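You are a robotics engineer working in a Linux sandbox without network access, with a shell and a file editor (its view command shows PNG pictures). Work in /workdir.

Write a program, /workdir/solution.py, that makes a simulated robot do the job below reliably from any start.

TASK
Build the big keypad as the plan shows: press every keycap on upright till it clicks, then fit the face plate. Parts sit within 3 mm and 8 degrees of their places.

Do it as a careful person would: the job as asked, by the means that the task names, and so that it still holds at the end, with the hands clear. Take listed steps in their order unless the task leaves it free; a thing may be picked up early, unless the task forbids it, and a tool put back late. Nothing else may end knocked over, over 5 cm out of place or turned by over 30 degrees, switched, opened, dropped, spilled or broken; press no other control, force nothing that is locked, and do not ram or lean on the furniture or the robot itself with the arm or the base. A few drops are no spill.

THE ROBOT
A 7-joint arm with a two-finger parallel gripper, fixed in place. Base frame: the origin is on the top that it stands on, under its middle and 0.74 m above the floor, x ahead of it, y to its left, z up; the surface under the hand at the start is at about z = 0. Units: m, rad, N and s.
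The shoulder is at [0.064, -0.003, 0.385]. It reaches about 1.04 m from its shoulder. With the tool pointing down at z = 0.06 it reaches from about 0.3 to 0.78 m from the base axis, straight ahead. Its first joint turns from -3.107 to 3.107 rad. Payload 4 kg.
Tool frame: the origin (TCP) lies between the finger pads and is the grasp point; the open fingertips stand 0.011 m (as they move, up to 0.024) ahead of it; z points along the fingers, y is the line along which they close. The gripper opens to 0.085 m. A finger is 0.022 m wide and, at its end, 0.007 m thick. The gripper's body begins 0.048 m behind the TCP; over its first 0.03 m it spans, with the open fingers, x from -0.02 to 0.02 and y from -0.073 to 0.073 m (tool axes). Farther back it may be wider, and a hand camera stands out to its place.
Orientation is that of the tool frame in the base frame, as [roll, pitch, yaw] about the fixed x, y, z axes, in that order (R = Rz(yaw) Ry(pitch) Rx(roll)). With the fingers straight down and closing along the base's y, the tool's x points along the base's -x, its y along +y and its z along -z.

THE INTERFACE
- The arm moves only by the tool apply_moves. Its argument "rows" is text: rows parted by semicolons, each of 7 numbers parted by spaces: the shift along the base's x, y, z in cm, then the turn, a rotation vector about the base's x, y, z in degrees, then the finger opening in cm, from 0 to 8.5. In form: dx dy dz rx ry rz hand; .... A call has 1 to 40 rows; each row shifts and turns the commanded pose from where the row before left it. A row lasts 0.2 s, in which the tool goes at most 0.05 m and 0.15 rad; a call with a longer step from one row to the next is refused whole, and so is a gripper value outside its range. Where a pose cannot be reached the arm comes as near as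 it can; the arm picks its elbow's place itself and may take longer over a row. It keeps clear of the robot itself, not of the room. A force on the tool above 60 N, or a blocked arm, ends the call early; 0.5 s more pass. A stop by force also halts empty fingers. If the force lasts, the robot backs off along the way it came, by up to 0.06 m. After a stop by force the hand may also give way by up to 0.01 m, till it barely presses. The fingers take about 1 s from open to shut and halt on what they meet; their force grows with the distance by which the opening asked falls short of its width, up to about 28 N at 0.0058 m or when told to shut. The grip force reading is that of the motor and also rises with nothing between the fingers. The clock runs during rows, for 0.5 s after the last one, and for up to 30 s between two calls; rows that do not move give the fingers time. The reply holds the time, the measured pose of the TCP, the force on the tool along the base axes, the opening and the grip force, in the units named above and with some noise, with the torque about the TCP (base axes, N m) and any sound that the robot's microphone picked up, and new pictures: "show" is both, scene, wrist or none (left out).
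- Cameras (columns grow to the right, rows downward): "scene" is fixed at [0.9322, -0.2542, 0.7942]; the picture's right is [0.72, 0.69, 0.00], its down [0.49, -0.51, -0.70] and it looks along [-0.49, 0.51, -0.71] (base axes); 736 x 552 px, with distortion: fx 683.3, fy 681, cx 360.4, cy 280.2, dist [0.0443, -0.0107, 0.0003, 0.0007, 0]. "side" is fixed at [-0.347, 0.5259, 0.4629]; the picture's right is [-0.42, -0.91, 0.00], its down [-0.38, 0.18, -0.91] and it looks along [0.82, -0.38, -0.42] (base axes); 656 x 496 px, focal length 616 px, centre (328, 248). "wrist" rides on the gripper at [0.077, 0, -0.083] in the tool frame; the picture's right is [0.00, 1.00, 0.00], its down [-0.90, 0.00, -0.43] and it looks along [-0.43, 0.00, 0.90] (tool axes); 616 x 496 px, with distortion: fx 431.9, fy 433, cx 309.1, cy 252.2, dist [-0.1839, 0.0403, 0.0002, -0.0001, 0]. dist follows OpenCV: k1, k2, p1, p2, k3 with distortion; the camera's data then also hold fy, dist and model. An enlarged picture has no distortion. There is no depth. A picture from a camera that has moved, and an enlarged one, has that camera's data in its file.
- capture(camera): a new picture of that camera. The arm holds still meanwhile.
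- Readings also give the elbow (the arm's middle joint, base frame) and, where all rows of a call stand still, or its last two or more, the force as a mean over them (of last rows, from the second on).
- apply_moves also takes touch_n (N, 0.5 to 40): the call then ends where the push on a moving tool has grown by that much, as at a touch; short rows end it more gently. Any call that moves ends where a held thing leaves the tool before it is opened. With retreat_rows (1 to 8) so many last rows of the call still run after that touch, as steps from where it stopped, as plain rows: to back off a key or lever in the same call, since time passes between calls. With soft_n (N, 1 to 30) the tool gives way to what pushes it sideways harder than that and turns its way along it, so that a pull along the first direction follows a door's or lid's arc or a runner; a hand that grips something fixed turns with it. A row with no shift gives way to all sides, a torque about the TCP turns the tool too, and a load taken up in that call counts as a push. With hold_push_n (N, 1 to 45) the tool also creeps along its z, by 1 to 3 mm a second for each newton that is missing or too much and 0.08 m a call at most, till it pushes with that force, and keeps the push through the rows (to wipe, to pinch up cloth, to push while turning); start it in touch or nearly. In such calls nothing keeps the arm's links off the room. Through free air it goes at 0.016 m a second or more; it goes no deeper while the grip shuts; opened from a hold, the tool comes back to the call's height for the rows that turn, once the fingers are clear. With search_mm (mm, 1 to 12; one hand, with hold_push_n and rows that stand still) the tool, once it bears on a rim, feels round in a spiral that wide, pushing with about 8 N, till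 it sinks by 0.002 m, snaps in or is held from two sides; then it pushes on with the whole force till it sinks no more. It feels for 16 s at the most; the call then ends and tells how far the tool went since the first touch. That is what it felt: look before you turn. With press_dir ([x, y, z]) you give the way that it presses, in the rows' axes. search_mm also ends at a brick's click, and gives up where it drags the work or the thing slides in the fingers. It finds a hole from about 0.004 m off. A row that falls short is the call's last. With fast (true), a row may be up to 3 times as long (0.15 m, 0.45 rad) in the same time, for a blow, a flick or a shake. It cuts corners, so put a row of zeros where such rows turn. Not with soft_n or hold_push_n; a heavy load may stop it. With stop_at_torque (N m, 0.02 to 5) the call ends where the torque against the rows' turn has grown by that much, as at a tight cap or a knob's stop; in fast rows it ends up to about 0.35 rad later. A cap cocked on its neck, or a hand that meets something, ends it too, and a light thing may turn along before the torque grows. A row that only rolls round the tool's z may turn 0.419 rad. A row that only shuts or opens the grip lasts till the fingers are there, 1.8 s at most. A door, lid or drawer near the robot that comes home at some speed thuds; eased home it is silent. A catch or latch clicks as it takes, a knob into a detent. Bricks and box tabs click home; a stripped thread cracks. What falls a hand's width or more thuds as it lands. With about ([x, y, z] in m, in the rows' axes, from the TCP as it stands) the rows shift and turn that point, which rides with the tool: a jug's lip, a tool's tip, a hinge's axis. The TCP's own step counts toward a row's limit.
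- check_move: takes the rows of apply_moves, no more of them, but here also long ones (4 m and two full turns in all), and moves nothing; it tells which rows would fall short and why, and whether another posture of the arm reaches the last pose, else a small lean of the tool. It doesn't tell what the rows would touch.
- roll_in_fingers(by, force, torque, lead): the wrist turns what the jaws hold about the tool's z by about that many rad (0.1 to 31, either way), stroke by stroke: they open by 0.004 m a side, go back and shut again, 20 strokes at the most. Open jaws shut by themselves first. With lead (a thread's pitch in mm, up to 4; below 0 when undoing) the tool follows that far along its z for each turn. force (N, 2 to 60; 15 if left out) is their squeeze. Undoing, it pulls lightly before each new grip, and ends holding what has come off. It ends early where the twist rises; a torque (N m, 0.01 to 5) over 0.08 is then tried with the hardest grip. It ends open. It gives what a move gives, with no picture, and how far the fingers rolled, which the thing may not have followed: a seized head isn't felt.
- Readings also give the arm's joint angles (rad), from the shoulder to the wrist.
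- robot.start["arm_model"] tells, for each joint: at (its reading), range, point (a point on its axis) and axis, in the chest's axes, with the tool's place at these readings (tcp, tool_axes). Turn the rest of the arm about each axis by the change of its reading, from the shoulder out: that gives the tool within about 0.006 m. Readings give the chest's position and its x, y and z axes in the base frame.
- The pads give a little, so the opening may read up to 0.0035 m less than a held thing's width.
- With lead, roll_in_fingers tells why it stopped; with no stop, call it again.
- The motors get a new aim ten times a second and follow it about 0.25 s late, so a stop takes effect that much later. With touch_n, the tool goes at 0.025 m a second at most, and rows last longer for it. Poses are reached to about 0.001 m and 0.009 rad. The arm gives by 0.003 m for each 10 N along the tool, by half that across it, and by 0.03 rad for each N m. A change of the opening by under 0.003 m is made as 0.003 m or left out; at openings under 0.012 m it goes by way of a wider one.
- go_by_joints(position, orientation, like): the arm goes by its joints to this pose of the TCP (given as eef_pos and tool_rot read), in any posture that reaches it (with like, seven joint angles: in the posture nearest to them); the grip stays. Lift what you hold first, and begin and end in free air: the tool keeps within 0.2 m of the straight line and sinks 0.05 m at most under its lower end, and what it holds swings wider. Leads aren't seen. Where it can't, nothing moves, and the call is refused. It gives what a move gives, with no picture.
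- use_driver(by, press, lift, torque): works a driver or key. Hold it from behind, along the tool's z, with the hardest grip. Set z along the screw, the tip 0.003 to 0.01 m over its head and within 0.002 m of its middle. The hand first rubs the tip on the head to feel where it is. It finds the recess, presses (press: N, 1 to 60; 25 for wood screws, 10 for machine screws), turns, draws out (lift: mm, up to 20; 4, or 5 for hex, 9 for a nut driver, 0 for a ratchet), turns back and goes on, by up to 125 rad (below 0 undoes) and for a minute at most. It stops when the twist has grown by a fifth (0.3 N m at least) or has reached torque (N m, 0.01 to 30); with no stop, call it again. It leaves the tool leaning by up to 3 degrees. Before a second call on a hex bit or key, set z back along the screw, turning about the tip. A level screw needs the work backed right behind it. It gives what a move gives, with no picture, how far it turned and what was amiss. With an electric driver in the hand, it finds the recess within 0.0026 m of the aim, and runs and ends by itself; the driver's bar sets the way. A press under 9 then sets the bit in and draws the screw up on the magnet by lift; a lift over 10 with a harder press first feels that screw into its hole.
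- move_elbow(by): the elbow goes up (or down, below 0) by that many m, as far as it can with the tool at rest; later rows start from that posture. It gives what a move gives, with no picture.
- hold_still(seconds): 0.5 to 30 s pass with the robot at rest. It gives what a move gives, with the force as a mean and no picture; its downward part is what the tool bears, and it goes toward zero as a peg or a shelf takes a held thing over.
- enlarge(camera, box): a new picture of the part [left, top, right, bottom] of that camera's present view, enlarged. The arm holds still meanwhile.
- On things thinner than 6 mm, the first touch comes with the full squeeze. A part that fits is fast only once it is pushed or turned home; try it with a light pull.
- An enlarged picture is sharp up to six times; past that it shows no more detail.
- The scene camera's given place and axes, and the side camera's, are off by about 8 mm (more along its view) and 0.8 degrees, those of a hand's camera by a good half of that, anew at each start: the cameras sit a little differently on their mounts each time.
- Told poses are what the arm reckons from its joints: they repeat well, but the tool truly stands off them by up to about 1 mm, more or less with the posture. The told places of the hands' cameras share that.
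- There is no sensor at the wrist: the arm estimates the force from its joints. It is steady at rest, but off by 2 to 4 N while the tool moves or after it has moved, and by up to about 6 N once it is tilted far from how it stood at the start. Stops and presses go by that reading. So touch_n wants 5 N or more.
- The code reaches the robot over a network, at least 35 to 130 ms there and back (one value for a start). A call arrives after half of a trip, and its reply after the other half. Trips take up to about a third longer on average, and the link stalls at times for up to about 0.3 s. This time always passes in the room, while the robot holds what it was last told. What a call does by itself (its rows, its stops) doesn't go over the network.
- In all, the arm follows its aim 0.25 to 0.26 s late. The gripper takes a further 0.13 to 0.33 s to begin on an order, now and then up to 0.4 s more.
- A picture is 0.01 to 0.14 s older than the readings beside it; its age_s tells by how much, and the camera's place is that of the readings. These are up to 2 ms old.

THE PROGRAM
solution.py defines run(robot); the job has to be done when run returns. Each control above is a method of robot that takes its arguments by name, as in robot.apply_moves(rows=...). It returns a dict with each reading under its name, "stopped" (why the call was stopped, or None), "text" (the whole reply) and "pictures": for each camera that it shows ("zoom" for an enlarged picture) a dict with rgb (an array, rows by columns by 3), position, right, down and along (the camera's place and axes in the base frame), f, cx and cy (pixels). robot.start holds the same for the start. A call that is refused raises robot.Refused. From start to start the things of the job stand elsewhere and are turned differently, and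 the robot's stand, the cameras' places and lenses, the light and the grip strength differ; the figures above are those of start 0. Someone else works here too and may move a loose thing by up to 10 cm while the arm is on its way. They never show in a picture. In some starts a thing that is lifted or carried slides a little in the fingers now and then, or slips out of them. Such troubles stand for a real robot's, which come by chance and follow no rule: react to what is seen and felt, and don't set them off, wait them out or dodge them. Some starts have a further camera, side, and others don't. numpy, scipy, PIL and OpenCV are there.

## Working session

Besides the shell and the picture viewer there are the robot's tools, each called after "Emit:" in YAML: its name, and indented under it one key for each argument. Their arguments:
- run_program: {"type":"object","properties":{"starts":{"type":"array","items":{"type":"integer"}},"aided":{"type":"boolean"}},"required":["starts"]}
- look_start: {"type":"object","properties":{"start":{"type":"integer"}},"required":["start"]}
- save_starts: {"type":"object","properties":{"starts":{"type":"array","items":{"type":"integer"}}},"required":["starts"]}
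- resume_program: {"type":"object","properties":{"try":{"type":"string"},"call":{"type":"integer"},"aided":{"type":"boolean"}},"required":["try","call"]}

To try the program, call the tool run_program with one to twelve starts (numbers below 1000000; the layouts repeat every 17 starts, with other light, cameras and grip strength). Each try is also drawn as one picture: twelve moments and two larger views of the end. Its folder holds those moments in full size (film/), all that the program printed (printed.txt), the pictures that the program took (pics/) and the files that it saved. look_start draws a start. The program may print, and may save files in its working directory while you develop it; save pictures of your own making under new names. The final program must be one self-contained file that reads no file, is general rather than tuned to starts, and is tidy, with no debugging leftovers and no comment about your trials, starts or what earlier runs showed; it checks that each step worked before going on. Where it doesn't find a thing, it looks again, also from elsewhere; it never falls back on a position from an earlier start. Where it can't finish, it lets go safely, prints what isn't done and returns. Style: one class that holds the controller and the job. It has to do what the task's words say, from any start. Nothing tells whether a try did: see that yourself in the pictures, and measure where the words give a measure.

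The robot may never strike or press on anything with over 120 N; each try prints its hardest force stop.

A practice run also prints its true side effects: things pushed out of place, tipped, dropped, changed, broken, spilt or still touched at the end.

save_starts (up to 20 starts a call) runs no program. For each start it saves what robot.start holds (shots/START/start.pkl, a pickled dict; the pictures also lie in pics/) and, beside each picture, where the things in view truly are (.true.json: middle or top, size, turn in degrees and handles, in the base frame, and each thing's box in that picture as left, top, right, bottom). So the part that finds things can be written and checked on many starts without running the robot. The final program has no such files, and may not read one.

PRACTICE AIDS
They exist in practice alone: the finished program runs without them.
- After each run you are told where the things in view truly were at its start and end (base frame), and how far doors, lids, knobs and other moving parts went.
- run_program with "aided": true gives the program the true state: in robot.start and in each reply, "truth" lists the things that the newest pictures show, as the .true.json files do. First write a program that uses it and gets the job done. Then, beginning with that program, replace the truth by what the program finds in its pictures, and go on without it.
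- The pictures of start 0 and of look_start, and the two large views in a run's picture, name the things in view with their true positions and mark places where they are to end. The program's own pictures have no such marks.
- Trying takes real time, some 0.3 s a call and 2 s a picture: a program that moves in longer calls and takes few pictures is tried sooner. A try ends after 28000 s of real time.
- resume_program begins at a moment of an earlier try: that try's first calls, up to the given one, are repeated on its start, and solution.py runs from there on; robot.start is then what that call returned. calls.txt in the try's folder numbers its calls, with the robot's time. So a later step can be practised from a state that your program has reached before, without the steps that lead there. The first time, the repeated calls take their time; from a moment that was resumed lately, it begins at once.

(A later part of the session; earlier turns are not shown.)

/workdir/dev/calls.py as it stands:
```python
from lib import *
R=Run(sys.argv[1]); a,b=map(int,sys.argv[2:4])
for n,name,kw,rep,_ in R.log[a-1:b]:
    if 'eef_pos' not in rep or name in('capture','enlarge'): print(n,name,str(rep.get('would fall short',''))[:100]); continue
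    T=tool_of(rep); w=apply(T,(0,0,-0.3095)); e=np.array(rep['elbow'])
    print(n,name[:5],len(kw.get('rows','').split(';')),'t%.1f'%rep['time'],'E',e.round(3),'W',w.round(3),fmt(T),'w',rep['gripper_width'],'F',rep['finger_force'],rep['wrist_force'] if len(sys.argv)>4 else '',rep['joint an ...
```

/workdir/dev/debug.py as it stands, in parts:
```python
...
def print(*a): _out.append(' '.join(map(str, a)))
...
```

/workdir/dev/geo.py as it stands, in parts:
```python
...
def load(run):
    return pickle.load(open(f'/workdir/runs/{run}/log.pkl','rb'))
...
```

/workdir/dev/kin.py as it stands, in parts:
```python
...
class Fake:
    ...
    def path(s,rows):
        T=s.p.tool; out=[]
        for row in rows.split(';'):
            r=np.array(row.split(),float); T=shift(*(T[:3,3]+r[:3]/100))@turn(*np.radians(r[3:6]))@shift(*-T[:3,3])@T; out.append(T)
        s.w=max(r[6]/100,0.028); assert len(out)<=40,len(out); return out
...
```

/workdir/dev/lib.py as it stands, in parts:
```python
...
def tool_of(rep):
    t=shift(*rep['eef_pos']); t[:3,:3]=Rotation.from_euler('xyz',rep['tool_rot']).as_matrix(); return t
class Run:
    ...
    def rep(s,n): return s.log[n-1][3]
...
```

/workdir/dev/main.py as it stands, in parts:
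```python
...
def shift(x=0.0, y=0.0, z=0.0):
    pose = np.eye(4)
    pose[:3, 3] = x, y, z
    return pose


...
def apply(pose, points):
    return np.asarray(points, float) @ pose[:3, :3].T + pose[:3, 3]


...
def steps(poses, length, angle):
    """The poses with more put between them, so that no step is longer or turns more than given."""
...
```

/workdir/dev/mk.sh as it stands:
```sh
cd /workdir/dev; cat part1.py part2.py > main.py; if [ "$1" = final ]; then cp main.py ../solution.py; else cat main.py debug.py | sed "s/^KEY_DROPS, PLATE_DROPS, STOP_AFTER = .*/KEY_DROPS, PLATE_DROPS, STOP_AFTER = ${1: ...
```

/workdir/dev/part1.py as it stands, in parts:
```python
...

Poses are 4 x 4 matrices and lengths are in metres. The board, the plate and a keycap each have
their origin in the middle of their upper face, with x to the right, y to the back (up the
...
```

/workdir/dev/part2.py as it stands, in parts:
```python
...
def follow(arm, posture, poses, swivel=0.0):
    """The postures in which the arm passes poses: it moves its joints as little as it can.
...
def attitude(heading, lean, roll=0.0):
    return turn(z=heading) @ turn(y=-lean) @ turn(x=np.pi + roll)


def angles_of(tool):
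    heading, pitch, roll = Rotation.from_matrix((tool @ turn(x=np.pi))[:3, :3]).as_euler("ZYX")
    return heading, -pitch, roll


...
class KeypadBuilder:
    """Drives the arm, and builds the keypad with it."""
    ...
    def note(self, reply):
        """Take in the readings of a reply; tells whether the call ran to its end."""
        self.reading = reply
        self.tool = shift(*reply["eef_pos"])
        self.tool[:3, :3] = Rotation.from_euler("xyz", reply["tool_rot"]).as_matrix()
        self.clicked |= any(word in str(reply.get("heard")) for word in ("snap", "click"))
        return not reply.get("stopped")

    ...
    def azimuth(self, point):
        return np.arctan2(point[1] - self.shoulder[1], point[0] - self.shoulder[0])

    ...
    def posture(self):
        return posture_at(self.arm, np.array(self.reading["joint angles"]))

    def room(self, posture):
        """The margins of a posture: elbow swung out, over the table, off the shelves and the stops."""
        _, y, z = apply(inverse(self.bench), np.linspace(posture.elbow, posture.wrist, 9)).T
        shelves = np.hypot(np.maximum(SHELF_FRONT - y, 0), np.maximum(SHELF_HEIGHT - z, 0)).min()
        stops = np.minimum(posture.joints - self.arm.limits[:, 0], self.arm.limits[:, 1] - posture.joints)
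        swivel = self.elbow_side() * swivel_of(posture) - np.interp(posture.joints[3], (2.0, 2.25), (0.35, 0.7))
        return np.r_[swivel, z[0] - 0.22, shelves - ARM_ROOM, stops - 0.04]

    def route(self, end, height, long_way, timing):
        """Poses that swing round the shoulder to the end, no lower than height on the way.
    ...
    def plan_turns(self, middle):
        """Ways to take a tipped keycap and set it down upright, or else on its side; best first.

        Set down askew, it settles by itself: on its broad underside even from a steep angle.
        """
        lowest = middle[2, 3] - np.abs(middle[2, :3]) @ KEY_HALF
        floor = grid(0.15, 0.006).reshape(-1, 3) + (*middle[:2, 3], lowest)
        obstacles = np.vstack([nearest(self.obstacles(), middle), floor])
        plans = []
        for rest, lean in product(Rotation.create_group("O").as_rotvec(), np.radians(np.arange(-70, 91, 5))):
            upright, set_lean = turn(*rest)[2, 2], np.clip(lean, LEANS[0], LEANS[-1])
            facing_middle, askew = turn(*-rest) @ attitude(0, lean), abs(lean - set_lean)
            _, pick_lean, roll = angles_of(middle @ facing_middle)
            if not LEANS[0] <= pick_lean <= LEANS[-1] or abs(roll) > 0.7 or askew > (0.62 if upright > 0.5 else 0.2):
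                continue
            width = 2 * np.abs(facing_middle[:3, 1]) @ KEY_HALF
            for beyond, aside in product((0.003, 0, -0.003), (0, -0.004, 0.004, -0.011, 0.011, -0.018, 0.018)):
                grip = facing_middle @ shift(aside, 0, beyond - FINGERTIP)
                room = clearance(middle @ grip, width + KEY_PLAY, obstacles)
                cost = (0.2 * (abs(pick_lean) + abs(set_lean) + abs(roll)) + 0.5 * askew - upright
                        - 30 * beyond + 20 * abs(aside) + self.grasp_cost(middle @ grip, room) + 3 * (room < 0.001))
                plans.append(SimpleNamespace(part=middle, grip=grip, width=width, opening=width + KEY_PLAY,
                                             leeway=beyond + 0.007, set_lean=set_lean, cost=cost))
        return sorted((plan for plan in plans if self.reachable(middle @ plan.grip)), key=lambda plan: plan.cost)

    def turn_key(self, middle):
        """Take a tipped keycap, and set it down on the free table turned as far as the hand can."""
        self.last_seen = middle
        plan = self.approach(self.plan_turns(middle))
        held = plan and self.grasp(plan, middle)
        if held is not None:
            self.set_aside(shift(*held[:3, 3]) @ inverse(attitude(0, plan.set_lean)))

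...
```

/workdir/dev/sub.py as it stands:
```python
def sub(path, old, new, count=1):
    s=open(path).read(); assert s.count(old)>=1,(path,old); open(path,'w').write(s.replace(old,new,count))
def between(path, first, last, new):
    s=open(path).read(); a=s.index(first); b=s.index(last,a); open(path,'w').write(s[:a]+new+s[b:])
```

Emit:
run_program:
  starts: [1,5,13,2,6,9]
  aided: true

```text
start 1: the program ran to its end; ended at 1167 s after 731 calls; force stops 0; side effects: none; picture: runs/026_start1/film.png
truly, at the start (base frame, m): face plate middle [0.328, -0.67, 0.018], turned -89.0 degrees; number keycap middle [0.239, -0.04, 0.012], turned -82.0 degrees; clear keycap middle [0.239, -0.1, 0.012], turned -95.0 degrees; number keycap middle [0.239, -0.16, 0.012], turned -6.0 degrees; number keycap middle [0.239, -0.22, 0.012], turned -102.0 degrees; number keycap middle [0.311, -0.04, 0.012], turned -96.0 degrees; number keycap middle [0.311, -0.1, 0.012], turned -178.0 degrees; confirm keycap middle [0.311, -0.16, 0.012], turned -86.0 degrees; number keycap middle [0.311, -0.22, 0.012], turned -76.0 degrees; number keycap middle [0.19, -0.583, 0.012], turned -96.0 degrees; number keycap middle [0.191, -0.643, 0.012], turned -83.0 degrees; cancel keycap middle [0.192, -0.703, 0.012], turned -92.0 degrees; number keycap middle [0.194, -0.763, 0.012], turned 4.0 degrees
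truly, at the end (base frame, m): face plate middle [0.269, -0.4, 0.052], turned -90.0 degrees; number keycap middle [0.208, -0.336, 0.042], turned -90.0 degrees; clear keycap middle [0.249, -0.462, 0.042], turned -90.0 degrees; number keycap middle [0.292, -0.378, 0.042], turned -90.0 degrees; number keycap middle [0.208, -0.42, 0.042], turned -90.0 degrees; number keycap middle [0.25, -0.336, 0.042], turned -90.0 degrees; number keycap middle [0.292, -0.336, 0.042], turned -90.0 degrees; confirm keycap middle [0.207, -0.462, 0.042], turned -90.0 degrees; number keycap middle [0.25, -0.42, 0.042], turned -90.0 degrees; number keycap middle [0.292, -0.42, 0.042], turned -90.0 degrees; number keycap middle [0.208, -0.378, 0.042], turned -91.0 degrees; cancel keycap middle [0.291, -0.462, 0.042], turned -90.0 degrees; number keycap middle [0.25, -0.378, 0.042], turned -90.0 degrees; switch board middle [0.27, -0.399, 0.029], turned -90.0 degrees; small keycap tray middle [0.275, -0.129, 0.006], turned -90.0 degrees; keypad plan middle [0.558, -0.387, 0.133], turned -90.0 degrees
The keypad is built. cpu 208 t 1167

start 5: the program ran to its end; ended at 1374 s after 899 calls; force stops 0; side effects: none; picture: runs/026_start5/film.png
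truly, at the start (base frame, m): face plate middle [0.72, 0.339, 0.018], turned 0.0 degrees; number keycap middle [0.09, 0.239, 0.012], turned 8.0 degrees; clear keycap middle [0.15, 0.239, 0.012], turned -5.0 degrees; number keycap middle [0.21, 0.239, 0.012], turned 84.0 degrees; number keycap middle [0.27, 0.239, 0.012], turned -12.0 degrees; number keycap middle [0.09, 0.311, 0.012], turned -6.0 degrees; number keycap middle [0.15, 0.311, 0.012], turned -88.0 degrees; confirm keycap middle [0.21, 0.311, 0.012], turned 4.0 degrees; number keycap middle [0.27, 0.311, 0.012], turned 14.0 degrees; number keycap middle [0.63, 0.203, 0.012], turned -7.0 degrees; number keycap middle [0.69, 0.203, 0.012], turned 6.0 degrees; cancel keycap middle [0.75, 0.203, 0.012], turned -3.0 degrees; number keycap middle [0.877, 0.267, 0.008], turned -173.0 degrees; switch board middle [0.45, 0.27, 0.029], turned 0.0 degrees; keypad plan middle [0.451, 0.563, 0.133], turned 0.0 degrees; small keycap tray middle [0.18, 0.275, 0.006], turned 0.0 degrees
truly, at the end (base frame, m): face plate middle [0.449, 0.269, 0.052], turned 0.0 degrees; number keycap middle [0.387, 0.207, 0.042], turned 0.0 degrees; clear keycap middle [0.513, 0.249, 0.042], turned 0.0 degrees; number keycap middle [0.429, 0.291, 0.042], turned 0.0 degrees; number keycap middle [0.471, 0.207, 0.042], turned -1.0 degrees; number keycap middle [0.387, 0.249, 0.042], turned 0.0 degrees; number keycap middle [0.387, 0.291, 0.042], turned 0.0 degrees; confirm keycap middle [0.513, 0.207, 0.042], turned 0.0 degrees; number keycap middle [0.471, 0.249, 0.042], turned 0.0 degrees; number keycap middle [0.471, 0.291, 0.042], turned 1.0 degrees; number keycap middle [0.429, 0.207, 0.042], turned 0.0 degrees; cancel keycap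 middle [0.513, 0.291, 0.042], turned 1.0 degrees; number keycap middle [0.429, 0.249, 0.042], turned 2.0 degrees; switch board middle [0.45, 0.269, 0.029], turned 0.0 degrees; small keycap tray middle [0.18, 0.275, 0.006], turned 0.0 degrees; keypad plan middle [0.451, 0.563, 0.133], turned 0.0 degrees
The keypad is built. cpu 205 t 1374

start 13: the program ran to its end; ended at 1280 s after 850 calls; force stops 0; side effects: none; picture: runs/026_start13/film.png
truly, at the start (base frame, m): face plate middle [0.759, 0.347, 0.018], turned 0.0 degrees; number keycap middle [0.14, 0.239, 0.012], turned 8.0 degrees; clear keycap middle [0.2, 0.239, 0.012], turned -5.0 degrees; number keycap middle [0.26, 0.239, 0.012], turned 84.0 degrees; number keycap middle [0.32, 0.239, 0.012], turned -12.0 degrees; number keycap middle [0.14, 0.311, 0.012], turned -6.0 degrees; number keycap middle [0.2, 0.311, 0.012], turned -88.0 degrees; confirm keycap middle [0.26, 0.311, 0.012], turned 4.0 degrees; number keycap middle [0.32, 0.311, 0.012], turned 14.0 degrees; number keycap middle [0.668, 0.211, 0.012], turned -7.0 degrees; number keycap middle [0.907, 0.198, 0.008], turned -97.0 degrees; cancel keycap middle [0.788, 0.21, 0.012], turned -3.0 degrees; number keycap middle [0.744, 0.101, 0.008], turned -87.0 degrees; switch board middle [0.5, 0.27, 0.029], turned 0.0 degrees; keypad plan middle [0.5, 0.57, 0.133], turned 0.0 degrees; small keycap tray middle [0.23, 0.275, 0.006], turned 0.0 degrees
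truly, at the end (base frame, m): face plate middle [0.501, 0.27, 0.052], turned 0.0 degrees; number keycap middle [0.436, 0.208, 0.042], turned 0.0 degrees; clear keycap middle [0.563, 0.249, 0.042], turned 0.0 degrees; number keycap middle [0.479, 0.292, 0.042], turned 0.0 degrees; number keycap middle [0.52, 0.207, 0.042], turned 0.0 degrees; number keycap middle [0.437, 0.25, 0.042], turned -1.0 degrees; number keycap middle [0.437, 0.292, 0.042], turned -2.0 degrees; confirm keycap middle [0.562, 0.207, 0.042], turned -1.0 degrees; number keycap middle [0.521, 0.249, 0.042], turned -1.0 degrees; number keycap middle [0.521, 0.291, 0.042], turned -2.0 degrees; number keycap middle [0.478, 0.208, 0.042], turned -1.0 degrees; cancel keycap middle [0.563, 0.291, 0.042], turned 0.0 degrees; number keycap middle [0.479, 0.25, 0.042], turned -1.0 degrees; switch board middle [0.5, 0.27, 0.029], turned 0.0 degrees; small keycap tray middle [0.23, 0.275, 0.006], turned 0.0 degrees; keypad plan middle [0.5, 0.57, 0.133], turned 0.0 degrees
The keypad is built. cpu 192 t 1280

start 2: the program ran to its end; ended at 1169 s after 744 calls; force stops 0; side effects: none; picture: runs/026_start2/film.png
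truly, at the start (base frame, m): face plate middle [0.724, 0.333, 0.018], turned -3.0 degrees; number keycap middle [0.09, 0.239, 0.012], turned 8.0 degrees; clear keycap middle [0.15, 0.239, 0.012], turned -5.0 degrees; number keycap middle [0.21, 0.239, 0.012], turned 84.0 degrees; number keycap middle [0.27, 0.239, 0.012], turned -12.0 degrees; number keycap middle [0.09, 0.311, 0.012], turned -6.0 degrees; number keycap middle [0.15, 0.311, 0.012], turned -88.0 degrees; confirm keycap middle [0.21, 0.311, 0.012], turned 4.0 degrees; number keycap middle [0.27, 0.311, 0.012], turned 14.0 degrees; number keycap middle [0.626, 0.203, 0.012], turned -10.0 degrees; number keycap middle [0.686, 0.199, 0.012], turned 3.0 degrees; cancel keycap middle [0.746, 0.196, 0.012], turned -6.0 degrees; number keycap middle [0.806, 0.192, 0.012], turned 90.0 degrees; switch board middle [0.45, 0.27, 0.029], turned 0.0 degrees; large keycap tray middle [0.722, 0.299, 0.006], turned -3.0 degrees; keypad plan middle [0.441, 0.566, 0.133], turned 0.0 degrees
truly, at the end (base frame, m): face plate middle [0.449, 0.269, 0.052], turned 0.0 degrees; number keycap middle [0.386, 0.207, 0.042], turned 0.0 degrees; clear keycap middle [0.513, 0.249, 0.042], turned 0.0 degrees; number keycap middle [0.429, 0.291, 0.042], turned 0.0 degrees; number keycap middle [0.47, 0.207, 0.042], turned -1.0 degrees; number keycap middle [0.387, 0.249, 0.042], turned 0.0 degrees; number keycap middle [0.387, 0.291, 0.042], turned 0.0 degrees; confirm keycap middle [0.512, 0.207, 0.042], turned 0.0 degrees; number keycap middle [0.471, 0.249, 0.042], turned -1.0 degrees; number keycap middle [0.471, 0.291, 0.042], turned -1.0 degrees; number keycap middle [0.428, 0.207, 0.042], turned 0.0 degrees; cancel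 keycap middle [0.513, 0.291, 0.042], turned 0.0 degrees; number keycap middle [0.429, 0.249, 0.042], turned -1.0 degrees; switch board middle [0.45, 0.269, 0.029], turned 0.0 degrees; small keycap tray middle [0.18, 0.275, 0.006], turned 0.0 degrees; keypad plan middle [0.441, 0.566, 0.133], turned 0.0 degrees
The keypad is built. cpu 193 t 1169

start 6: the program ran to its end; ended at 1347 s after 890 calls; force stops 0; side effects: none; picture: runs/026_start6/film.png
truly, at the start (base frame, m): face plate middle [0.72, 0.339, 0.018], turned 0.0 degrees; number keycap middle [0.09, 0.239, 0.012], turned 8.0 degrees; clear keycap middle [0.15, 0.239, 0.012], turned -5.0 degrees; number keycap middle [0.21, 0.239, 0.012], turned 84.0 degrees; number keycap middle [0.27, 0.239, 0.012], turned -12.0 degrees; number keycap middle [0.09, 0.311, 0.012], turned -6.0 degrees; number keycap middle [0.15, 0.311, 0.012], turned -88.0 degrees; confirm keycap middle [0.21, 0.311, 0.012], turned 4.0 degrees; number keycap middle [0.27, 0.311, 0.012], turned 14.0 degrees; number keycap middle [0.63, 0.203, 0.012], turned -7.0 degrees; number keycap middle [0.69, 0.203, 0.012], turned 6.0 degrees; cancel keycap middle [0.75, 0.203, 0.012], turned -3.0 degrees; number keycap middle [0.854, 0.145, 0.008], turned 123.0 degrees; switch board middle [0.45, 0.27, 0.029], turned 0.0 degrees
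truly, at the end (base frame, m): face plate middle [0.448, 0.269, 0.052], turned 0.0 degrees; number keycap middle [0.386, 0.207, 0.042], turned 0.0 degrees; clear keycap middle [0.512, 0.249, 0.042], turned 0.0 degrees; number keycap middle [0.428, 0.291, 0.042], turned 0.0 degrees; number keycap middle [0.47, 0.207, 0.042], turned 0.0 degrees; number keycap middle [0.386, 0.249, 0.042], turned 0.0 degrees; number keycap middle [0.386, 0.291, 0.042], turned 0.0 degrees; confirm keycap middle [0.512, 0.207, 0.042], turned -1.0 degrees; number keycap middle [0.47, 0.249, 0.042], turned -1.0 degrees; number keycap middle [0.47, 0.291, 0.042], turned 0.0 degrees; number keycap middle [0.428, 0.207, 0.042], turned -1.0 degrees; cancel keycap middle [0.512, 0.291, 0.042], turned 0.0 degrees; number keycap middle [0.428, 0.249, 0.042], turned 0.0 degrees; switch board middle [0.449, 0.269, 0.029], turned 0.0 degrees; small keycap tray middle [0.18, 0.275, 0.006], turned 0.0 degrees; keypad plan middle [0.45, 0.57, 0.133], turned 0.0 degrees
The keypad is built. cpu 193 t 1347

start 9: the program ran to its end; ended at 1480 s after 932 calls; force stops 0; side effects: none; picture: runs/026_start9/film.png
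truly, at the start (base frame, m): face plate middle [0.725, 0.329, 0.018], turned 1.0 degrees; number keycap middle [0.09, 0.239, 0.012], turned 8.0 degrees; clear keycap middle [0.15, 0.239, 0.012], turned -5.0 degrees; number keycap middle [0.21, 0.239, 0.012], turned 84.0 degrees; number keycap middle [0.27, 0.239, 0.012], turned -12.0 degrees; number keycap middle [0.09, 0.311, 0.012], turned -6.0 degrees; number keycap middle [0.15, 0.311, 0.012], turned -88.0 degrees; confirm keycap middle [0.21, 0.311, 0.012], turned 4.0 degrees; number keycap middle [0.27, 0.311, 0.012], turned 14.0 degrees; number keycap middle [0.638, 0.191, 0.012], turned -6.0 degrees; number keycap middle [0.698, 0.192, 0.012], turned 7.0 degrees; cancel keycap middle [0.758, 0.194, 0.012], turned -2.0 degrees; number keycap middle [0.818, 0.195, 0.012], turned 94.0 degrees; switch board middle [0.45, 0.27, 0.029], turned 0.0 degrees; small keycap tray middle [0.18, 0.275, 0.006], turned 0.0 degrees; large keycap tray middle [0.726, 0.295, 0.006], turned 1.0 degrees
truly, at the end (base frame, m): face plate middle [0.45, 0.268, 0.052], turned -1.0 degrees; number keycap middle [0.386, 0.206, 0.042], turned -1.0 degrees; clear keycap middle [0.512, 0.246, 0.042], turned -1.0 degrees; number keycap middle [0.429, 0.29, 0.042], turned -1.0 degrees; number keycap middle [0.47, 0.205, 0.042], turned -1.0 degrees; number keycap middle [0.386, 0.248, 0.042], turned -1.0 degrees; number keycap middle [0.387, 0.29, 0.042], turned -1.0 degrees; confirm keycap middle [0.512, 0.204, 0.042], turned -2.0 degrees; number keycap middle [0.47, 0.247, 0.042], turned -1.0 degrees; number keycap middle [0.471, 0.289, 0.042], turned -1.0 degrees; number keycap middle [0.428, 0.206, 0.042], turned -1.0 degrees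; cancel keycap middle [0.513, 0.288, 0.042], turned -2.0 degrees; number keycap middle [0.428, 0.248, 0.042], turned -1.0 degrees; switch board middle [0.45, 0.267, 0.029], turned -1.0 degrees; small keycap tray middle [0.18, 0.275, 0.006], turned 0.0 degrees; keypad plan middle [0.48, 0.563, 0.133], turned 2.0 degrees
truly, parts that move: hole punch lever turns from 0 (shut) to 16 (open) degrees: -0 at the start, -0 to -0 on the way, -0 at the end
The keypad is built. cpu 223 t 1480
```

```bash
cd /workdir/dev; cp part1.py part1_026.py; cp part2.py part2_026.py; cat > t53.py <<'EOF'
from lib import *
import re
for d in sorted(glob.glob('/workdir/runs/%s_*'%sys.argv[1])):
    T=[l.strip() for l in open(d+'/trace.txt')]; L=pickle.load(open(d+'/log.pkl','rb'))['log']
    print(os.path.basename(d),'drops',sum(l.startswith('DROP') for l in T),'snaps',sum('snap' in str(e[3].get('heard')) for e in L),
      'turns',sum(l.startswith('turn_key') for l in T),'tippedNone',[re.search(r'#(\d+)',l)[1] for l in T if l.startswith('see_tipped') and l.endswith('None')],
      'graspNone',[re.search(r'#(\d+)',l)[1] for l in T if l.startswith('grasp') and l.endswith('None')],
      'measNone',[re.search(r'#(\d+)',l)[1] for l in T if l.startswith('measure_key') and l.endswith('None')],
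      'apprNone',[re.search(r'#(\d+)',l)[1] for l in T if l.startswith('approach') and l.endswith('None')],
      'stance',sum(l.startswith('take_up') for l in T),'looks',sum(l.startswith('take_stock') for l in T),[l[:90] for l in T if l.startswith('EXC')])
    print('   heard',[(e[0],e[3]['heard']) for e in L if e[3].get('heard') and e[3]['heard']!='snap'][:12],'stops',[(e[0],e[3]['stopped'][:60]) for e in L if e[3].get('stopped') and e[3]['stopped']!='DROPPED' and 'touch_n' not in e[2]])
EOF
python3 t53.py 026; cat ../runs/026_start*/printed.txt | head
```

```text
026_start1 drops 12 snaps 12 turns 4 tippedNone [] graspNone [] measNone ['150'] apprNone [] stance 15 looks 19 []
   heard [] stops []
026_start13 drops 12 snaps 12 turns 7 tippedNone [] graspNone ['87'] measNone [] apprNone [] stance 9 looks 25 []
   heard [] stops []
026_start2 drops 12 snaps 12 turns 5 tippedNone [] graspNone ['290'] measNone [] apprNone [] stance 16 looks 20 []
   heard [] stops []
026_start5 drops 12 snaps 12 turns 8 tippedNone [] graspNone ['231', '597'] measNone [] apprNone [] stance 35 looks 23 ['EXC refused go_by_joints it found no way there; nothing moved', 'EXC refused go_by_joints it found no way there; nothing moved', 'EXC refused go_by_joints it found no way there; nothing moved', 'EXC refused go_by_joints it found no way there; nothing moved', 'EXC refused go_by_joints it found no way there; nothing moved', 'EXC refused go_by_joints it found no way there; nothing moved', 'EXC refused go_by_joints it found no way there; nothing moved', 'EXC refused go_by_joints it found no way there; nothing moved', 'EXC refused go_by_joints it found no way there; nothing moved', 'EXC refused go_by_joints it found no way there; nothing moved', 'EXC refused go_by_joints it found no way there; nothing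 moved', 'EXC refused go_by_joints it found no way there; nothing moved', 'EXC refused go_by_joints it found no way there; nothing moved', 'EXC refused go_by_joints it found no way there; nothing moved', 'EXC refused go_by_joints it found no way there; nothing moved', 'EXC refused go_by_joints it found no way there; nothing moved', 'EXC refused go_by_joints it found no way there; nothing moved', 'EXC refused go_by_joints it found no way there; nothing moved', 'EXC refused go_by_joints it found no way there; nothing moved', 'EXC refused go_by_joints it found no way there; nothing moved', 'EXC refused go_by_joints it found no way there; nothing moved', 'EXC refused go_by_joints it found no way there; nothing moved', 'EXC refused go_by_joints it found no way there; nothing moved', 'EXC refused go_by_joints it found no way there; nothing moved']
   heard [] stops []
026_start6 drops 12 snaps 12 turns 8 tippedNone ['578'] graspNone [] measNone [] apprNone [] stance 17 looks 22 []
   heard [] stops []
026_start9 drops 12 snaps 12 turns 9 tippedNone ['103'] graspNone [] measNone [] apprNone [] stance 17 looks 26 []
   heard [] stops []
The keypad is built. cpu 208 t 1167
The keypad is built. cpu 192 t 1280
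The keypad is built. cpu 193 t 1169
The keypad is built. cpu 205 t 1374
The keypad is built. cpu 193 t 1347
The keypad is built. cpu 223 t 1480
```

View /workdir/runs/026_start9/film.png

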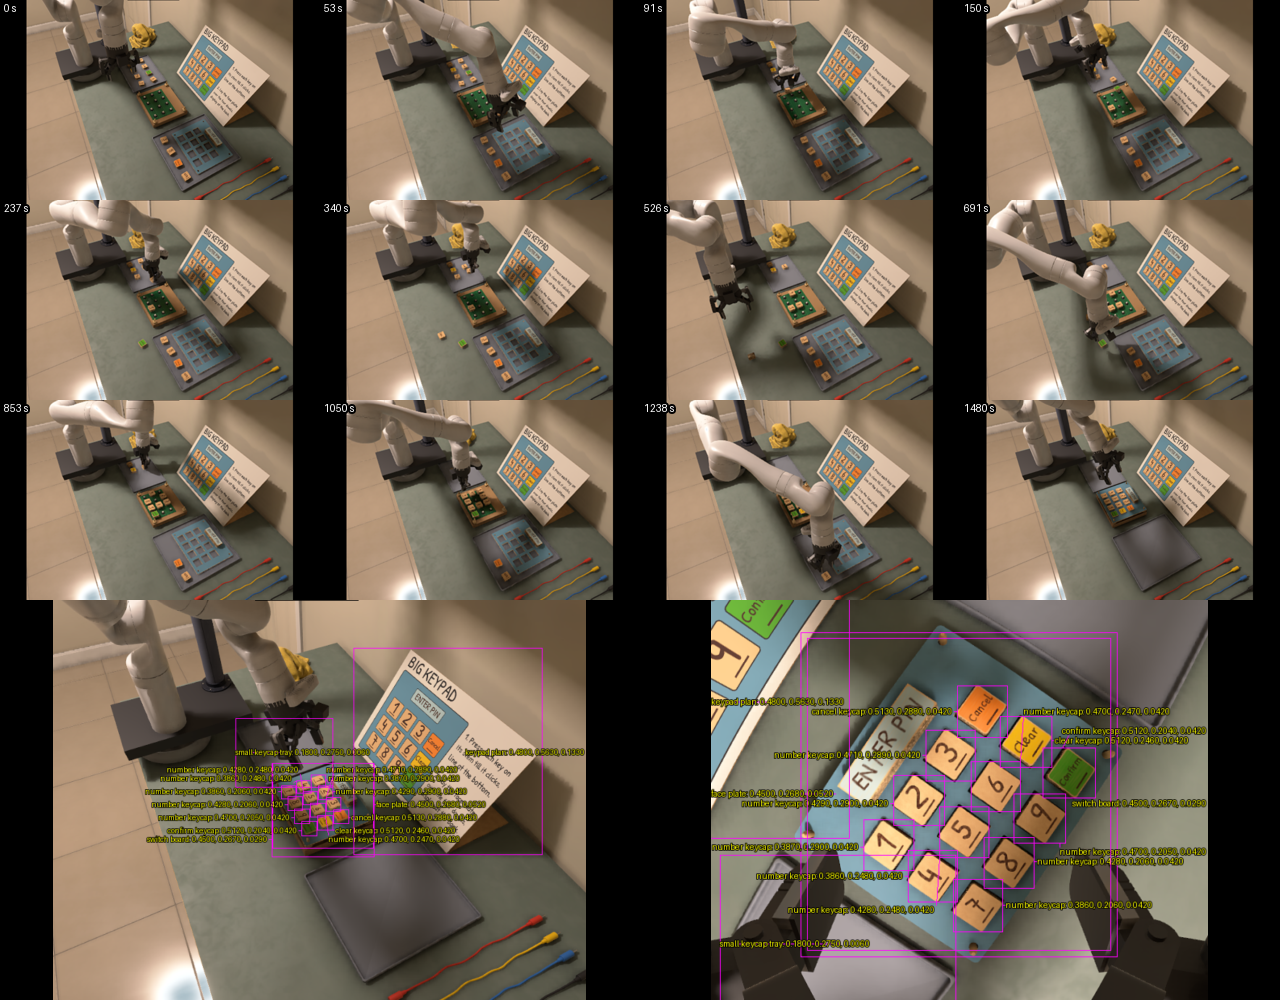

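```bash
cd /workdir/dev; grep -n "EXC refused" ../runs/026_start5/trace.txt | sed -n '1p;$p'; L=$(grep -n "EXC refused" ../runs/026_start5/trace.txt | head -1 | cut -d: -f1); sed -n "$((L-12)),$((L+10))p" ../runs/026_start5/trace.txt | cut -c1-200; echo ...; L=$(grep -n "EXC refused" ../runs/026_start5/trace.txt | tail -1 | cut -d: -f1); sed -n "$((L-3)),$((L+10))p" ../runs/026_start5/trace.txt | cut -c1-200
```

```text
385:EXC refused go_by_joints it found no way there; nothing moved
454:EXC refused go_by_joints it found no way there; nothing moved
      #599 apply_moves {'touch_n': 6} pos [0.4182, 0.2483, 0.0739] F [-0.5, -0.1, 1.2] w 0.0381 heard None went None stop: stopped in row 5: the force on the tool changed by as much as was asked; the 
      #600 apply_moves {'touch_n': 6} pos [0.4183, 0.2481, 0.0738] F [-0.2, -0.4, 1.7] w 0.0381 heard None went None stop: stopped in row 2: the force on the tool changed by as much as was asked; the 
    grasp(plan([-84.0, -11.0, -1.0] set 55 w 28 lee 7.0 cost 0.29) <415.9 263.1 42.7|129.1 88.8 -146.7>) #597-602 t948 -> None
  turn_key(<415.9 263.1 42.7|129.1 88.8 -146.7>) #595-602 t948 -> None
recover([Clear] False) #573-602 t948 -> True
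      #603 move_elbow {'by': -0.050941993111881856} pos [0.4192, 0.2402, 0.1364] F [0.4, 0.3, 0.4] w 0.0381 heard None went None stop: None
  take_stock(view) #606-606 t956 -> None
  STOCK missing ['Clear'] plate True
    fit_block([view view view view view view view] [arr arr arr arr arr arr arr] [0.419, 0.263, 0.043]) #625-625 t982 -> [<416.4 263.4 43.7|166.2 85.5 70.3> 2.091]
  see_tipped_key([view view view view view view view] [arr arr arr arr arr arr arr] [0.416, 0.263, 0.037] [Clear]) #625-625 t982 -> <416.4 263.4 43.7|166.2 85.5 -109.7>
    approach([..2142]) #625-627 t997 -> plan([91.0, 51.0, 7.0] set -35 w 28 lee 7.0 cost 0.07)
    grasp(plan([91.0, 51.0, 7.0] set -35 w 28 lee 7.0 cost 0.07) <416.4 263.4 43.7|166.2 85.5 -109.7>) #627-631 t1004 -> <-17.8 0.0 23.0|-179.7 -40.1 179.6>
EXC refused go_by_joints it found no way there; nothing moved
        take_up_stance() #632-634 t1007 -> None
      carry(<-17.8 0.0 23.0|0.0 35.0 180.0> <531.6 29.0 15.7|3.5 0.0 0.0> 0.015) #632-634 t1007 -> False
EXC refused go_by_joints it found no way there; nothing moved
        take_up_stance() #634-636 t1010 -> None
      carry(<-17.8 0.0 23.0|0.0 35.0 180.0> <451.6 28.4 15.7|4.1 0.0 0.0> 0.015) #634-636 t1010 -> False
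EXC refused go_by_joints it found no way there; nothing moved
        take_up_stance() #636-638 t1012 -> None
      carry(<-17.8 0.0 23.0|0.0 35.0 180.0> <371.6 27.7 15.7|5.1 0.0 0.0> 0.015) #636-638 t1012 -> False
EXC refused go_by_joints it found no way there; nothing moved
        take_up_stance() #638-639 t1014 -> None
...
EXC refused go_by_joints it found no way there; nothing moved
        take_up_stance() #660-661 t1044 -> None
      carry(<-17.8 0.0 23.0|0.0 35.0 180.0> <612.1 -40.4 15.7|-61.5 0.0 0.0> 0.015) #660-661 t1044 -> False
EXC refused go_by_joints it found no way there; nothing moved
        take_up_stance() #661-662 t1046 -> None
      carry(<-17.8 0.0 23.0|0.0 35.0 180.0> <372.1 -42.3 15.7|-65.0 0.0 0.0> 0.015) #661-662 t1046 -> False
      #664 apply_moves {'touch_n': 6} pos [0.5054, 0.0625, 0.0433] F [2.6, -1.8, 1.3] w 0.0285 heard None went None stop: stopped in row 38: the force on the tool changed by as much as was asked; the 
      #665 apply_moves {'touch_n': 6} pos [0.5052, 0.0625, 0.0433] F [2.2, -1.2, 1.2] w 0.0285 heard None went None stop: stopped in row 2: the force on the tool changed by as much as was asked; the c
      put_down_here() #662-668 t1059 -> None
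    set_aside(<-17.8 0.0 23.0|0.0 35.0 180.0>) #631-668 t1059 -> None
  turn_key(<416.4 263.4 43.7|166.2 85.5 -109.7>) #625-668 t1059 -> None
recover([Clear] False) #602-668 t1059 -> True
      #669 move_elbow {'by': -0.029098496459023515} pos [0.5107, 0.0269, 0.0899] F [1.0, -0.7, 1.1] w 0.0372 heard None went None stop: None
      #670 move_elbow {'by': 0.01718443514985457} pos [0.5106, 0.027, 0.0901] F [0.7, -1.0, 1.3] w 0.0372 heard None went None stop: None
```

```bash
cd /workdir/dev; python3 calls.py 026_start5 626 640 f j | cut -c1-230; cat > t54.py <<'EOF'
from lib import *
class Rb:
    Refused=Exception
R=Run('026_start5'); rb=Rb(); rb.start=pickle.load(open('/workdir/shots/5/start.pkl','rb'))
B=KeypadBuilder(rb); B.board=B.bench=R.board
np.set_printoptions(precision=2,suppress=True,linewidth=160)
print(B.arm.limits.T)
for n in (632,634,640):
    B.note(R.rep(n)); p=B.posture(); print(n,B.room(p))
    point = apply(B.bench, (0, -0.17, 0.22)); stance = shift(*point) @ attitude(B.azimuth(point), 0)
    for lw in (0,1):
        path=steps([B.tool,*B.route(stance,0.15,lw,(0,1))],0.06,0.3)
        print('   ',lw,np.min([B.room(q) for q in follow(B.arm,p,path)],axis=0))
EOF
python3 t54.py
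```

```text
626 check_move 
627 apply 24 t996.7 E [ 0.397 -0.155  0.584] W [ 0.463 -0.019  0.308] <424.6 222.1 118.1|90.6 -51.8 -173.3> w 0.0384 F 0.1 [1.8, -0.8, 0.6] [-0.415, 1.086, -0.531, 1.974, 2.311, -0.571, -0.62]  
628 apply 6 t999.4 E [ 0.42  -0.143  0.55 ] W [0.46  0.016 0.282] <419.2 255.8 90.4|90.8 -51.4 -173.0> w 0.0384 F 0.0 [2.6, -1.4, 1.7] [-0.363, 1.176, -0.578, 1.962, 2.274, -0.457, -0.593]  
629 apply 5 t1001.0 E [ 0.426 -0.149  0.529] W [0.458 0.018 0.264] <420.1 256.9 71.8|90.7 -51.2 -173.5> w 0.0384 F 0.0 [2.6, -0.4, 0.5] [-0.37, 1.229, -0.586, 1.955, 2.258, -0.415, -0.546]  
630 apply 1 t1002.3 E [ 0.426 -0.149  0.529] W [0.458 0.018 0.264] <420.1 256.9 71.8|90.7 -51.2 -173.5> w 0.0285 F 37.9 [2.7, -0.5, 0.7] [-0.37, 1.229, -0.586, 1.955, 2.258, -0.415, -0.546]  
631 apply 4 t1003.7 E [ 0.396 -0.154  0.586] W [ 0.463 -0.017  0.311] <425.0 221.9 118.3|90.7 -51.2 -173.5> w 0.0285 F 37.9 [2.3, -1.2, 1.7] [-0.412, 1.079, -0.532, 1.976, 2.318, -0.56, -0.632]  
632 apply 1 t1004.4 E [ 0.396 -0.154  0.586] W [ 0.463 -0.017  0.31 ] <425.1 221.9 117.8|90.7 -51.2 -173.5> w 0.0285 F 38.6 [2.1, -1.2, 1.9] [-0.412, 1.08, -0.532, 1.976, 2.32, -0.56, -0.632]  
633 apply 5 t1006.3 E [ 0.36  -0.137  0.645] W [ 0.462 -0.017  0.373] <424.4 221.8 180.6|90.7 -51.2 -173.5> w 0.0285 F 37.9 [1.4, -1.6, 1.3] [-0.41, 0.911, -0.534, 2.0, 2.332, -0.667, -0.747]  
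634 apply 2 t1007.2 E [ 0.362 -0.143  0.641] W [ 0.503 -0.058  0.372] <464.7 181.4 179.9|90.6 -51.2 -173.4> w 0.0285 F 37.7 [2.5, 0.9, 1.3] [-0.424, 0.923, -0.445, 1.85, 2.419, -0.831, -0.799]  
635 apply 1 t1008.5 E [ 0.362 -0.143  0.641] W [ 0.503 -0.058  0.373] <464.7 181.6 180.0|90.7 -51.2 -173.5> w 0.0285 F 37.5 [2.1, 0.4, 1.6] [-0.424, 0.923, -0.445, 1.852, 2.419, -0.829, -0.799]  
636 apply 2 t1009.5 E [ 0.368 -0.154  0.627] W [ 0.544 -0.098  0.372] <505.2 141.7 179.9|90.7 -51.2 -173.4> w 0.0285 F 38.0 [1.2, -0.9, 1.4] [-0.447, 0.963, -0.398, 1.682, 2.501, -0.972, -0.86]  
637 apply 1 t1010.7 E [ 0.367 -0.154  0.628] W [ 0.542 -0.097  0.373] <505.0 142.2 180.2|90.7 -51.2 -173.6> w 0.0285 F 38.5 [0.9, -0.7, 1.5] [-0.447, 0.962, -0.4, 1.686, 2.499, -0.969, -0.859]  
638 apply 2 t1011.7 E [ 0.342 -0.179  0.641] W [ 0.502 -0.138  0.373] <464.2 101.9 180.2|90.7 -51.3 -173.6> w 0.0285 F 37.6 [1.6, 0.2, 2.7] [-0.548, 0.923, -0.377, 1.796, 2.515, -0.976, -0.759]  
639 apply 2 t1013.9 E [ 0.352 -0.189  0.622] W [ 0.543 -0.176  0.373] <505.4 62.9 180.0|90.7 -51.2 -173.5> w 0.0285 F 37.6 [1.6, -1.4, 1.5] [-0.557, 0.977, -0.344, 1.604, 2.58, -1.115, -0.82]  
640 apply 2 t1016.2 E [ 0.342 -0.18   0.64 ] W [ 0.503 -0.137  0.373] <465.0 102.5 180.2|90.8 -51.2 -173.6> w 0.0285 F 38.1 [3.0, -0.6, 1.4] [-0.552, 0.925, -0.387, 1.792, 2.525, -0.972, -0.771]  
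[[-3.05 -2.2  -3.05  0.03 -3.05 -2.04 -3.05]
 [ 3.05  2.2   3.05  2.53  3.05  2.04  3.05]]
632 [0.14 0.34 0.38 2.6  1.08 2.48 0.51 0.69 1.44 2.38]
    0 [-0.67  0.34  0.11  2.3   1.08  2.37  0.25  0.23  1.12  0.23]
    1 [-0.04  0.34  0.08  2.49  1.08  1.72  0.5  -1.01  0.48  0.71]
634 [0.02 0.39 0.36 2.59 1.24 2.57 0.64 0.6  1.17 2.22]
    0 [-0.6   0.39  0.12  2.37  1.24  2.47  0.31  0.17  1.13  0.17]
    1 [-0.03  0.36  0.09  2.48  1.14  1.69  0.52 -1.02  0.39  0.73]
640 [-0.03  0.39  0.41  2.46  1.23  2.63  0.7   0.49  1.03  2.24]
    0 [-0.6   0.39  0.13  2.4   1.23  2.52  0.31  0.14  1.03  0.14]
    1 [-0.05  0.36  0.11  2.46  1.16  1.67  0.5  -1.04  0.42  0.74]
```

```bash
cd /workdir/dev; cat > t55.py <<'EOF'
from lib import *
for pre in ('013','014','015','016','017','018','019','020','022','025','026'):
    out=[]
    for d in sorted(glob.glob('/workdir/runs/%s_*'%pre)):
        if not os.path.exists(d+'/log.pkl'): continue
        L=pickle.load(open(d+'/log.pkl','rb'))['log']
        J=np.array([e[3]['joint angles'] for e in L if 'joint angles' in e[3]])
        out.append('%s:%.2f'%(d.split('start')[-1],J[:,5].min()))
    print(pre,*out)
EOF
python3 t55.py
```

```text
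013 100:-1.00 101:0.45 102:0.46 103:0.53 104:0.46 105:0.33 106:0.44 107:0.45 108:0.32 109:0.43 110:0.34 111:0.43
014 0:0.45 1:0.40 2:0.44 3:0.30 4:0.46 5:0.45
015 1:0.40 10:0.24 13:0.67 3:0.45 6:0.46 8:0.46
016 1:0.64 11:0.38 12:0.45 13:0.68 14:0.33 2:0.45 4:0.47 5:0.46 7:0.45 9:0.45
017 0:0.31 12:0.45 15:0.44 16:0.47 18:0.38 2:0.45
018 200:0.34 201:0.46 202:0.33 203:0.45 204:0.44 205:0.39 206:0.47 207:0.46 208:0.45 209:-0.25 210:0.47 211:0.45
019 201:0.45 202:0.45 205:0.39 210:0.46
020 202:0.33 204:0.44 205:0.39 210:0.46
022 308:0.33
025 0:0.44 1:-0.53 13:0.19 5:-0.67
026 1:-0.55 13:-0.64 2:-0.45 5:-1.12 6:-0.48 9:-0.51
```

```bash
cd /workdir/dev; cat > t56.py <<'EOF'
from lib import *
for name in ('013_start100','018_start209','026_start1','026_start13','026_start6'):
    L=pickle.load(open('/workdir/runs/%s/log.pkl'%name,'rb'))['log']
    print(name); prev=1
    for e in L:
        if 'joint angles' in e[3]:
            j=e[3]['joint angles']
            if (j[5]<0.15)!=(prev<0.15):
                T=tool_of(e[3]); print('  ',e[0],e[1],T[:3,3].round(3),np.degrees(angles_of(T)).round(),e[3]['gripper_width'],j)
            prev=j[5]
EOF
python3 t56.py
```

```text
013_start100
   300 apply_moves [0.598 0.093 0.099] [10. 45.  0.] 0.0281 [0.36, 0.958, 0.26, 2.25, 0.166, -0.852, -0.286]
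   308 apply_moves [0.606 0.094 0.091] [10.  0. -0.] 0.0392 [0.075, 0.955, -0.171, 1.449, 0.211, 0.754, -0.157]
018_start209
   311 apply_moves [0.423 0.232 0.15 ] [32. 25. -0.] 0.0853 [0.703, 0.583, 0.183, 2.351, 0.41, -0.25, -0.426]
   315 apply_moves [0.692 0.324 0.162] [27. 25.  0.] 0.0853 [0.342, 0.939, -0.246, 1.323, 0.401, 0.483, -0.29]
026_start1
   85 apply_moves [ 0.08  -0.468  0.086] [-28.  55.  -0.] 0.0281 [-2.498, 1.222, -0.562, 1.937, 2.059, -0.48, -0.328]
   94 apply_moves [ 0.097 -0.446  0.23 ] [-85.  25.   0.] 0.085 [-2.342, 0.808, -1.307, 2.192, 1.518, 0.824, -1.377]
   242 apply_moves [ 0.082 -0.468  0.097] [-28.  55.  -0.] 0.0281 [-2.52, 1.21, -0.609, 1.951, 2.114, -0.443, -0.391]
   251 apply_moves [ 0.097 -0.445  0.229] [-85.  25.   0.] 0.0846 [-2.342, 0.799, -1.299, 2.201, 1.525, 0.808, -1.393]
   411 apply_moves [ 0.014 -0.466  0.096] [-36.  55.   0.] 0.0281 [-2.644, 1.199, -0.578, 1.944, 2.084, -0.476, -0.37]
   420 apply_moves [ 0.031 -0.445  0.229] [-94.  26.   0.] 0.085 [-2.487, 0.794, -1.297, 2.208, 1.539, 0.81, -1.408]
026_start13
   555 apply_moves [0.572 0.073 0.083] [68. 55.  0.] 0.0281 [-0.688, 1.208, -0.476, 1.78, 2.077, -0.59, -0.463]
   562 apply_moves [0.55  0.092 0.23 ] [11. 25. -0.] 0.0851 [-0.555, 0.777, -1.141, 2.035, 1.414, 0.735, -1.236]
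026_start6
   247 apply_moves [0.441 0.074 0.081] [72. 55.  0.] 0.028 [-1.031, 1.321, -0.714, 2.119, 2.349, -0.267, -0.408]
   255 apply_moves [0.446 0.1   0.232] [15. 17. -0.] 0.0852 [-0.653, 0.841, -1.442, 2.189, 1.302, 0.972, -1.248]
   509 apply_moves [0.442 0.082 0.097] [72. 55. -0.] 0.028 [-0.995, 1.265, -0.698, 2.14, 2.213, -0.3, -0.314]
   517 apply_moves [0.445 0.1   0.232] [15. 17.  0.] 0.0848 [-0.663, 0.92, -1.517, 2.189, 1.333, 1.065, -1.272]
   763 apply_moves [0.52  0.081 0.098] [69. 55.  0.] 0.0284 [-0.852, 1.227, -0.651, 1.955, 2.178, -0.407, -0.449]
   771 apply_moves [0.495 0.092 0.229] [12. 25.  0.] 0.0852 [-0.677, 0.993, -1.503, 2.204, 1.588, 1.075, -1.414]
   819 apply_moves [0.495 0.091 0.229] [12. 26. -0.] 0.0852 [0.188, 0.365, -0.019, 2.241, 0.07, 0.089, -0.068]
   822 apply_moves [0.527 0.097 0.094] [70. -0. -0.] 0.038 [-0.014, 0.869, -0.347, 1.738, 0.473, 0.621, 0.618]
```

```bash
cd /workdir/dev; cat > e8.py <<'EOF'
from sub import *
P='part2.py'
sub(P,'''        """Ways to take a tipped keycap and set it down upright, or else on its side; best first.
''','''        """Ways to take a keycap however it lies, and set it down upright or else on its side; best first.
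''')
sub(P,'''        """Take a tipped keycap, and set it down on the free table turned as far as the hand can."""''',
'''        """Take a keycap however it lies, and set it on the free table as near upright as the hand can."""''')
sub('part1.py','''Poses are 4 x 4 matrices''','''The hand's camera finds the board and reads the keycaps by their legends. Each keycap is measured
again in the fingers, slipped onto its stem and pressed till it clicks. What falls is looked for
and taken up again; a keycap that has tipped over is first turned upright on the free table.

Poses are 4 x 4 matrices''')
EOF
python3 e8.py; sh mk.sh final; python3 unused.py; awk '{ if (length($0)>m) m=length($0) } END {print "max line", m, "lines", NR}' ../solution.py; python3 -m pyflakes ../solution.py 2>&1 | head; grep -n -i -E "print\(|open\(|truth|pickle|debug|start [0-9]|trial|earlier run" ../solution.py; cp ../solution.py cand_027.py; diff part2_021.py part2.py | grep -c '^[<>]'
```

```text
fn run
fn __init__
1597 118 24
max line 118 lines 1596
python3.13: No module named pyflakes
1588:            print(f"Stopped by {type(error).__name__}: {error}")
1592:        print("The keypad is built." if built else f"Not done: {self.undone()}.")
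217
```

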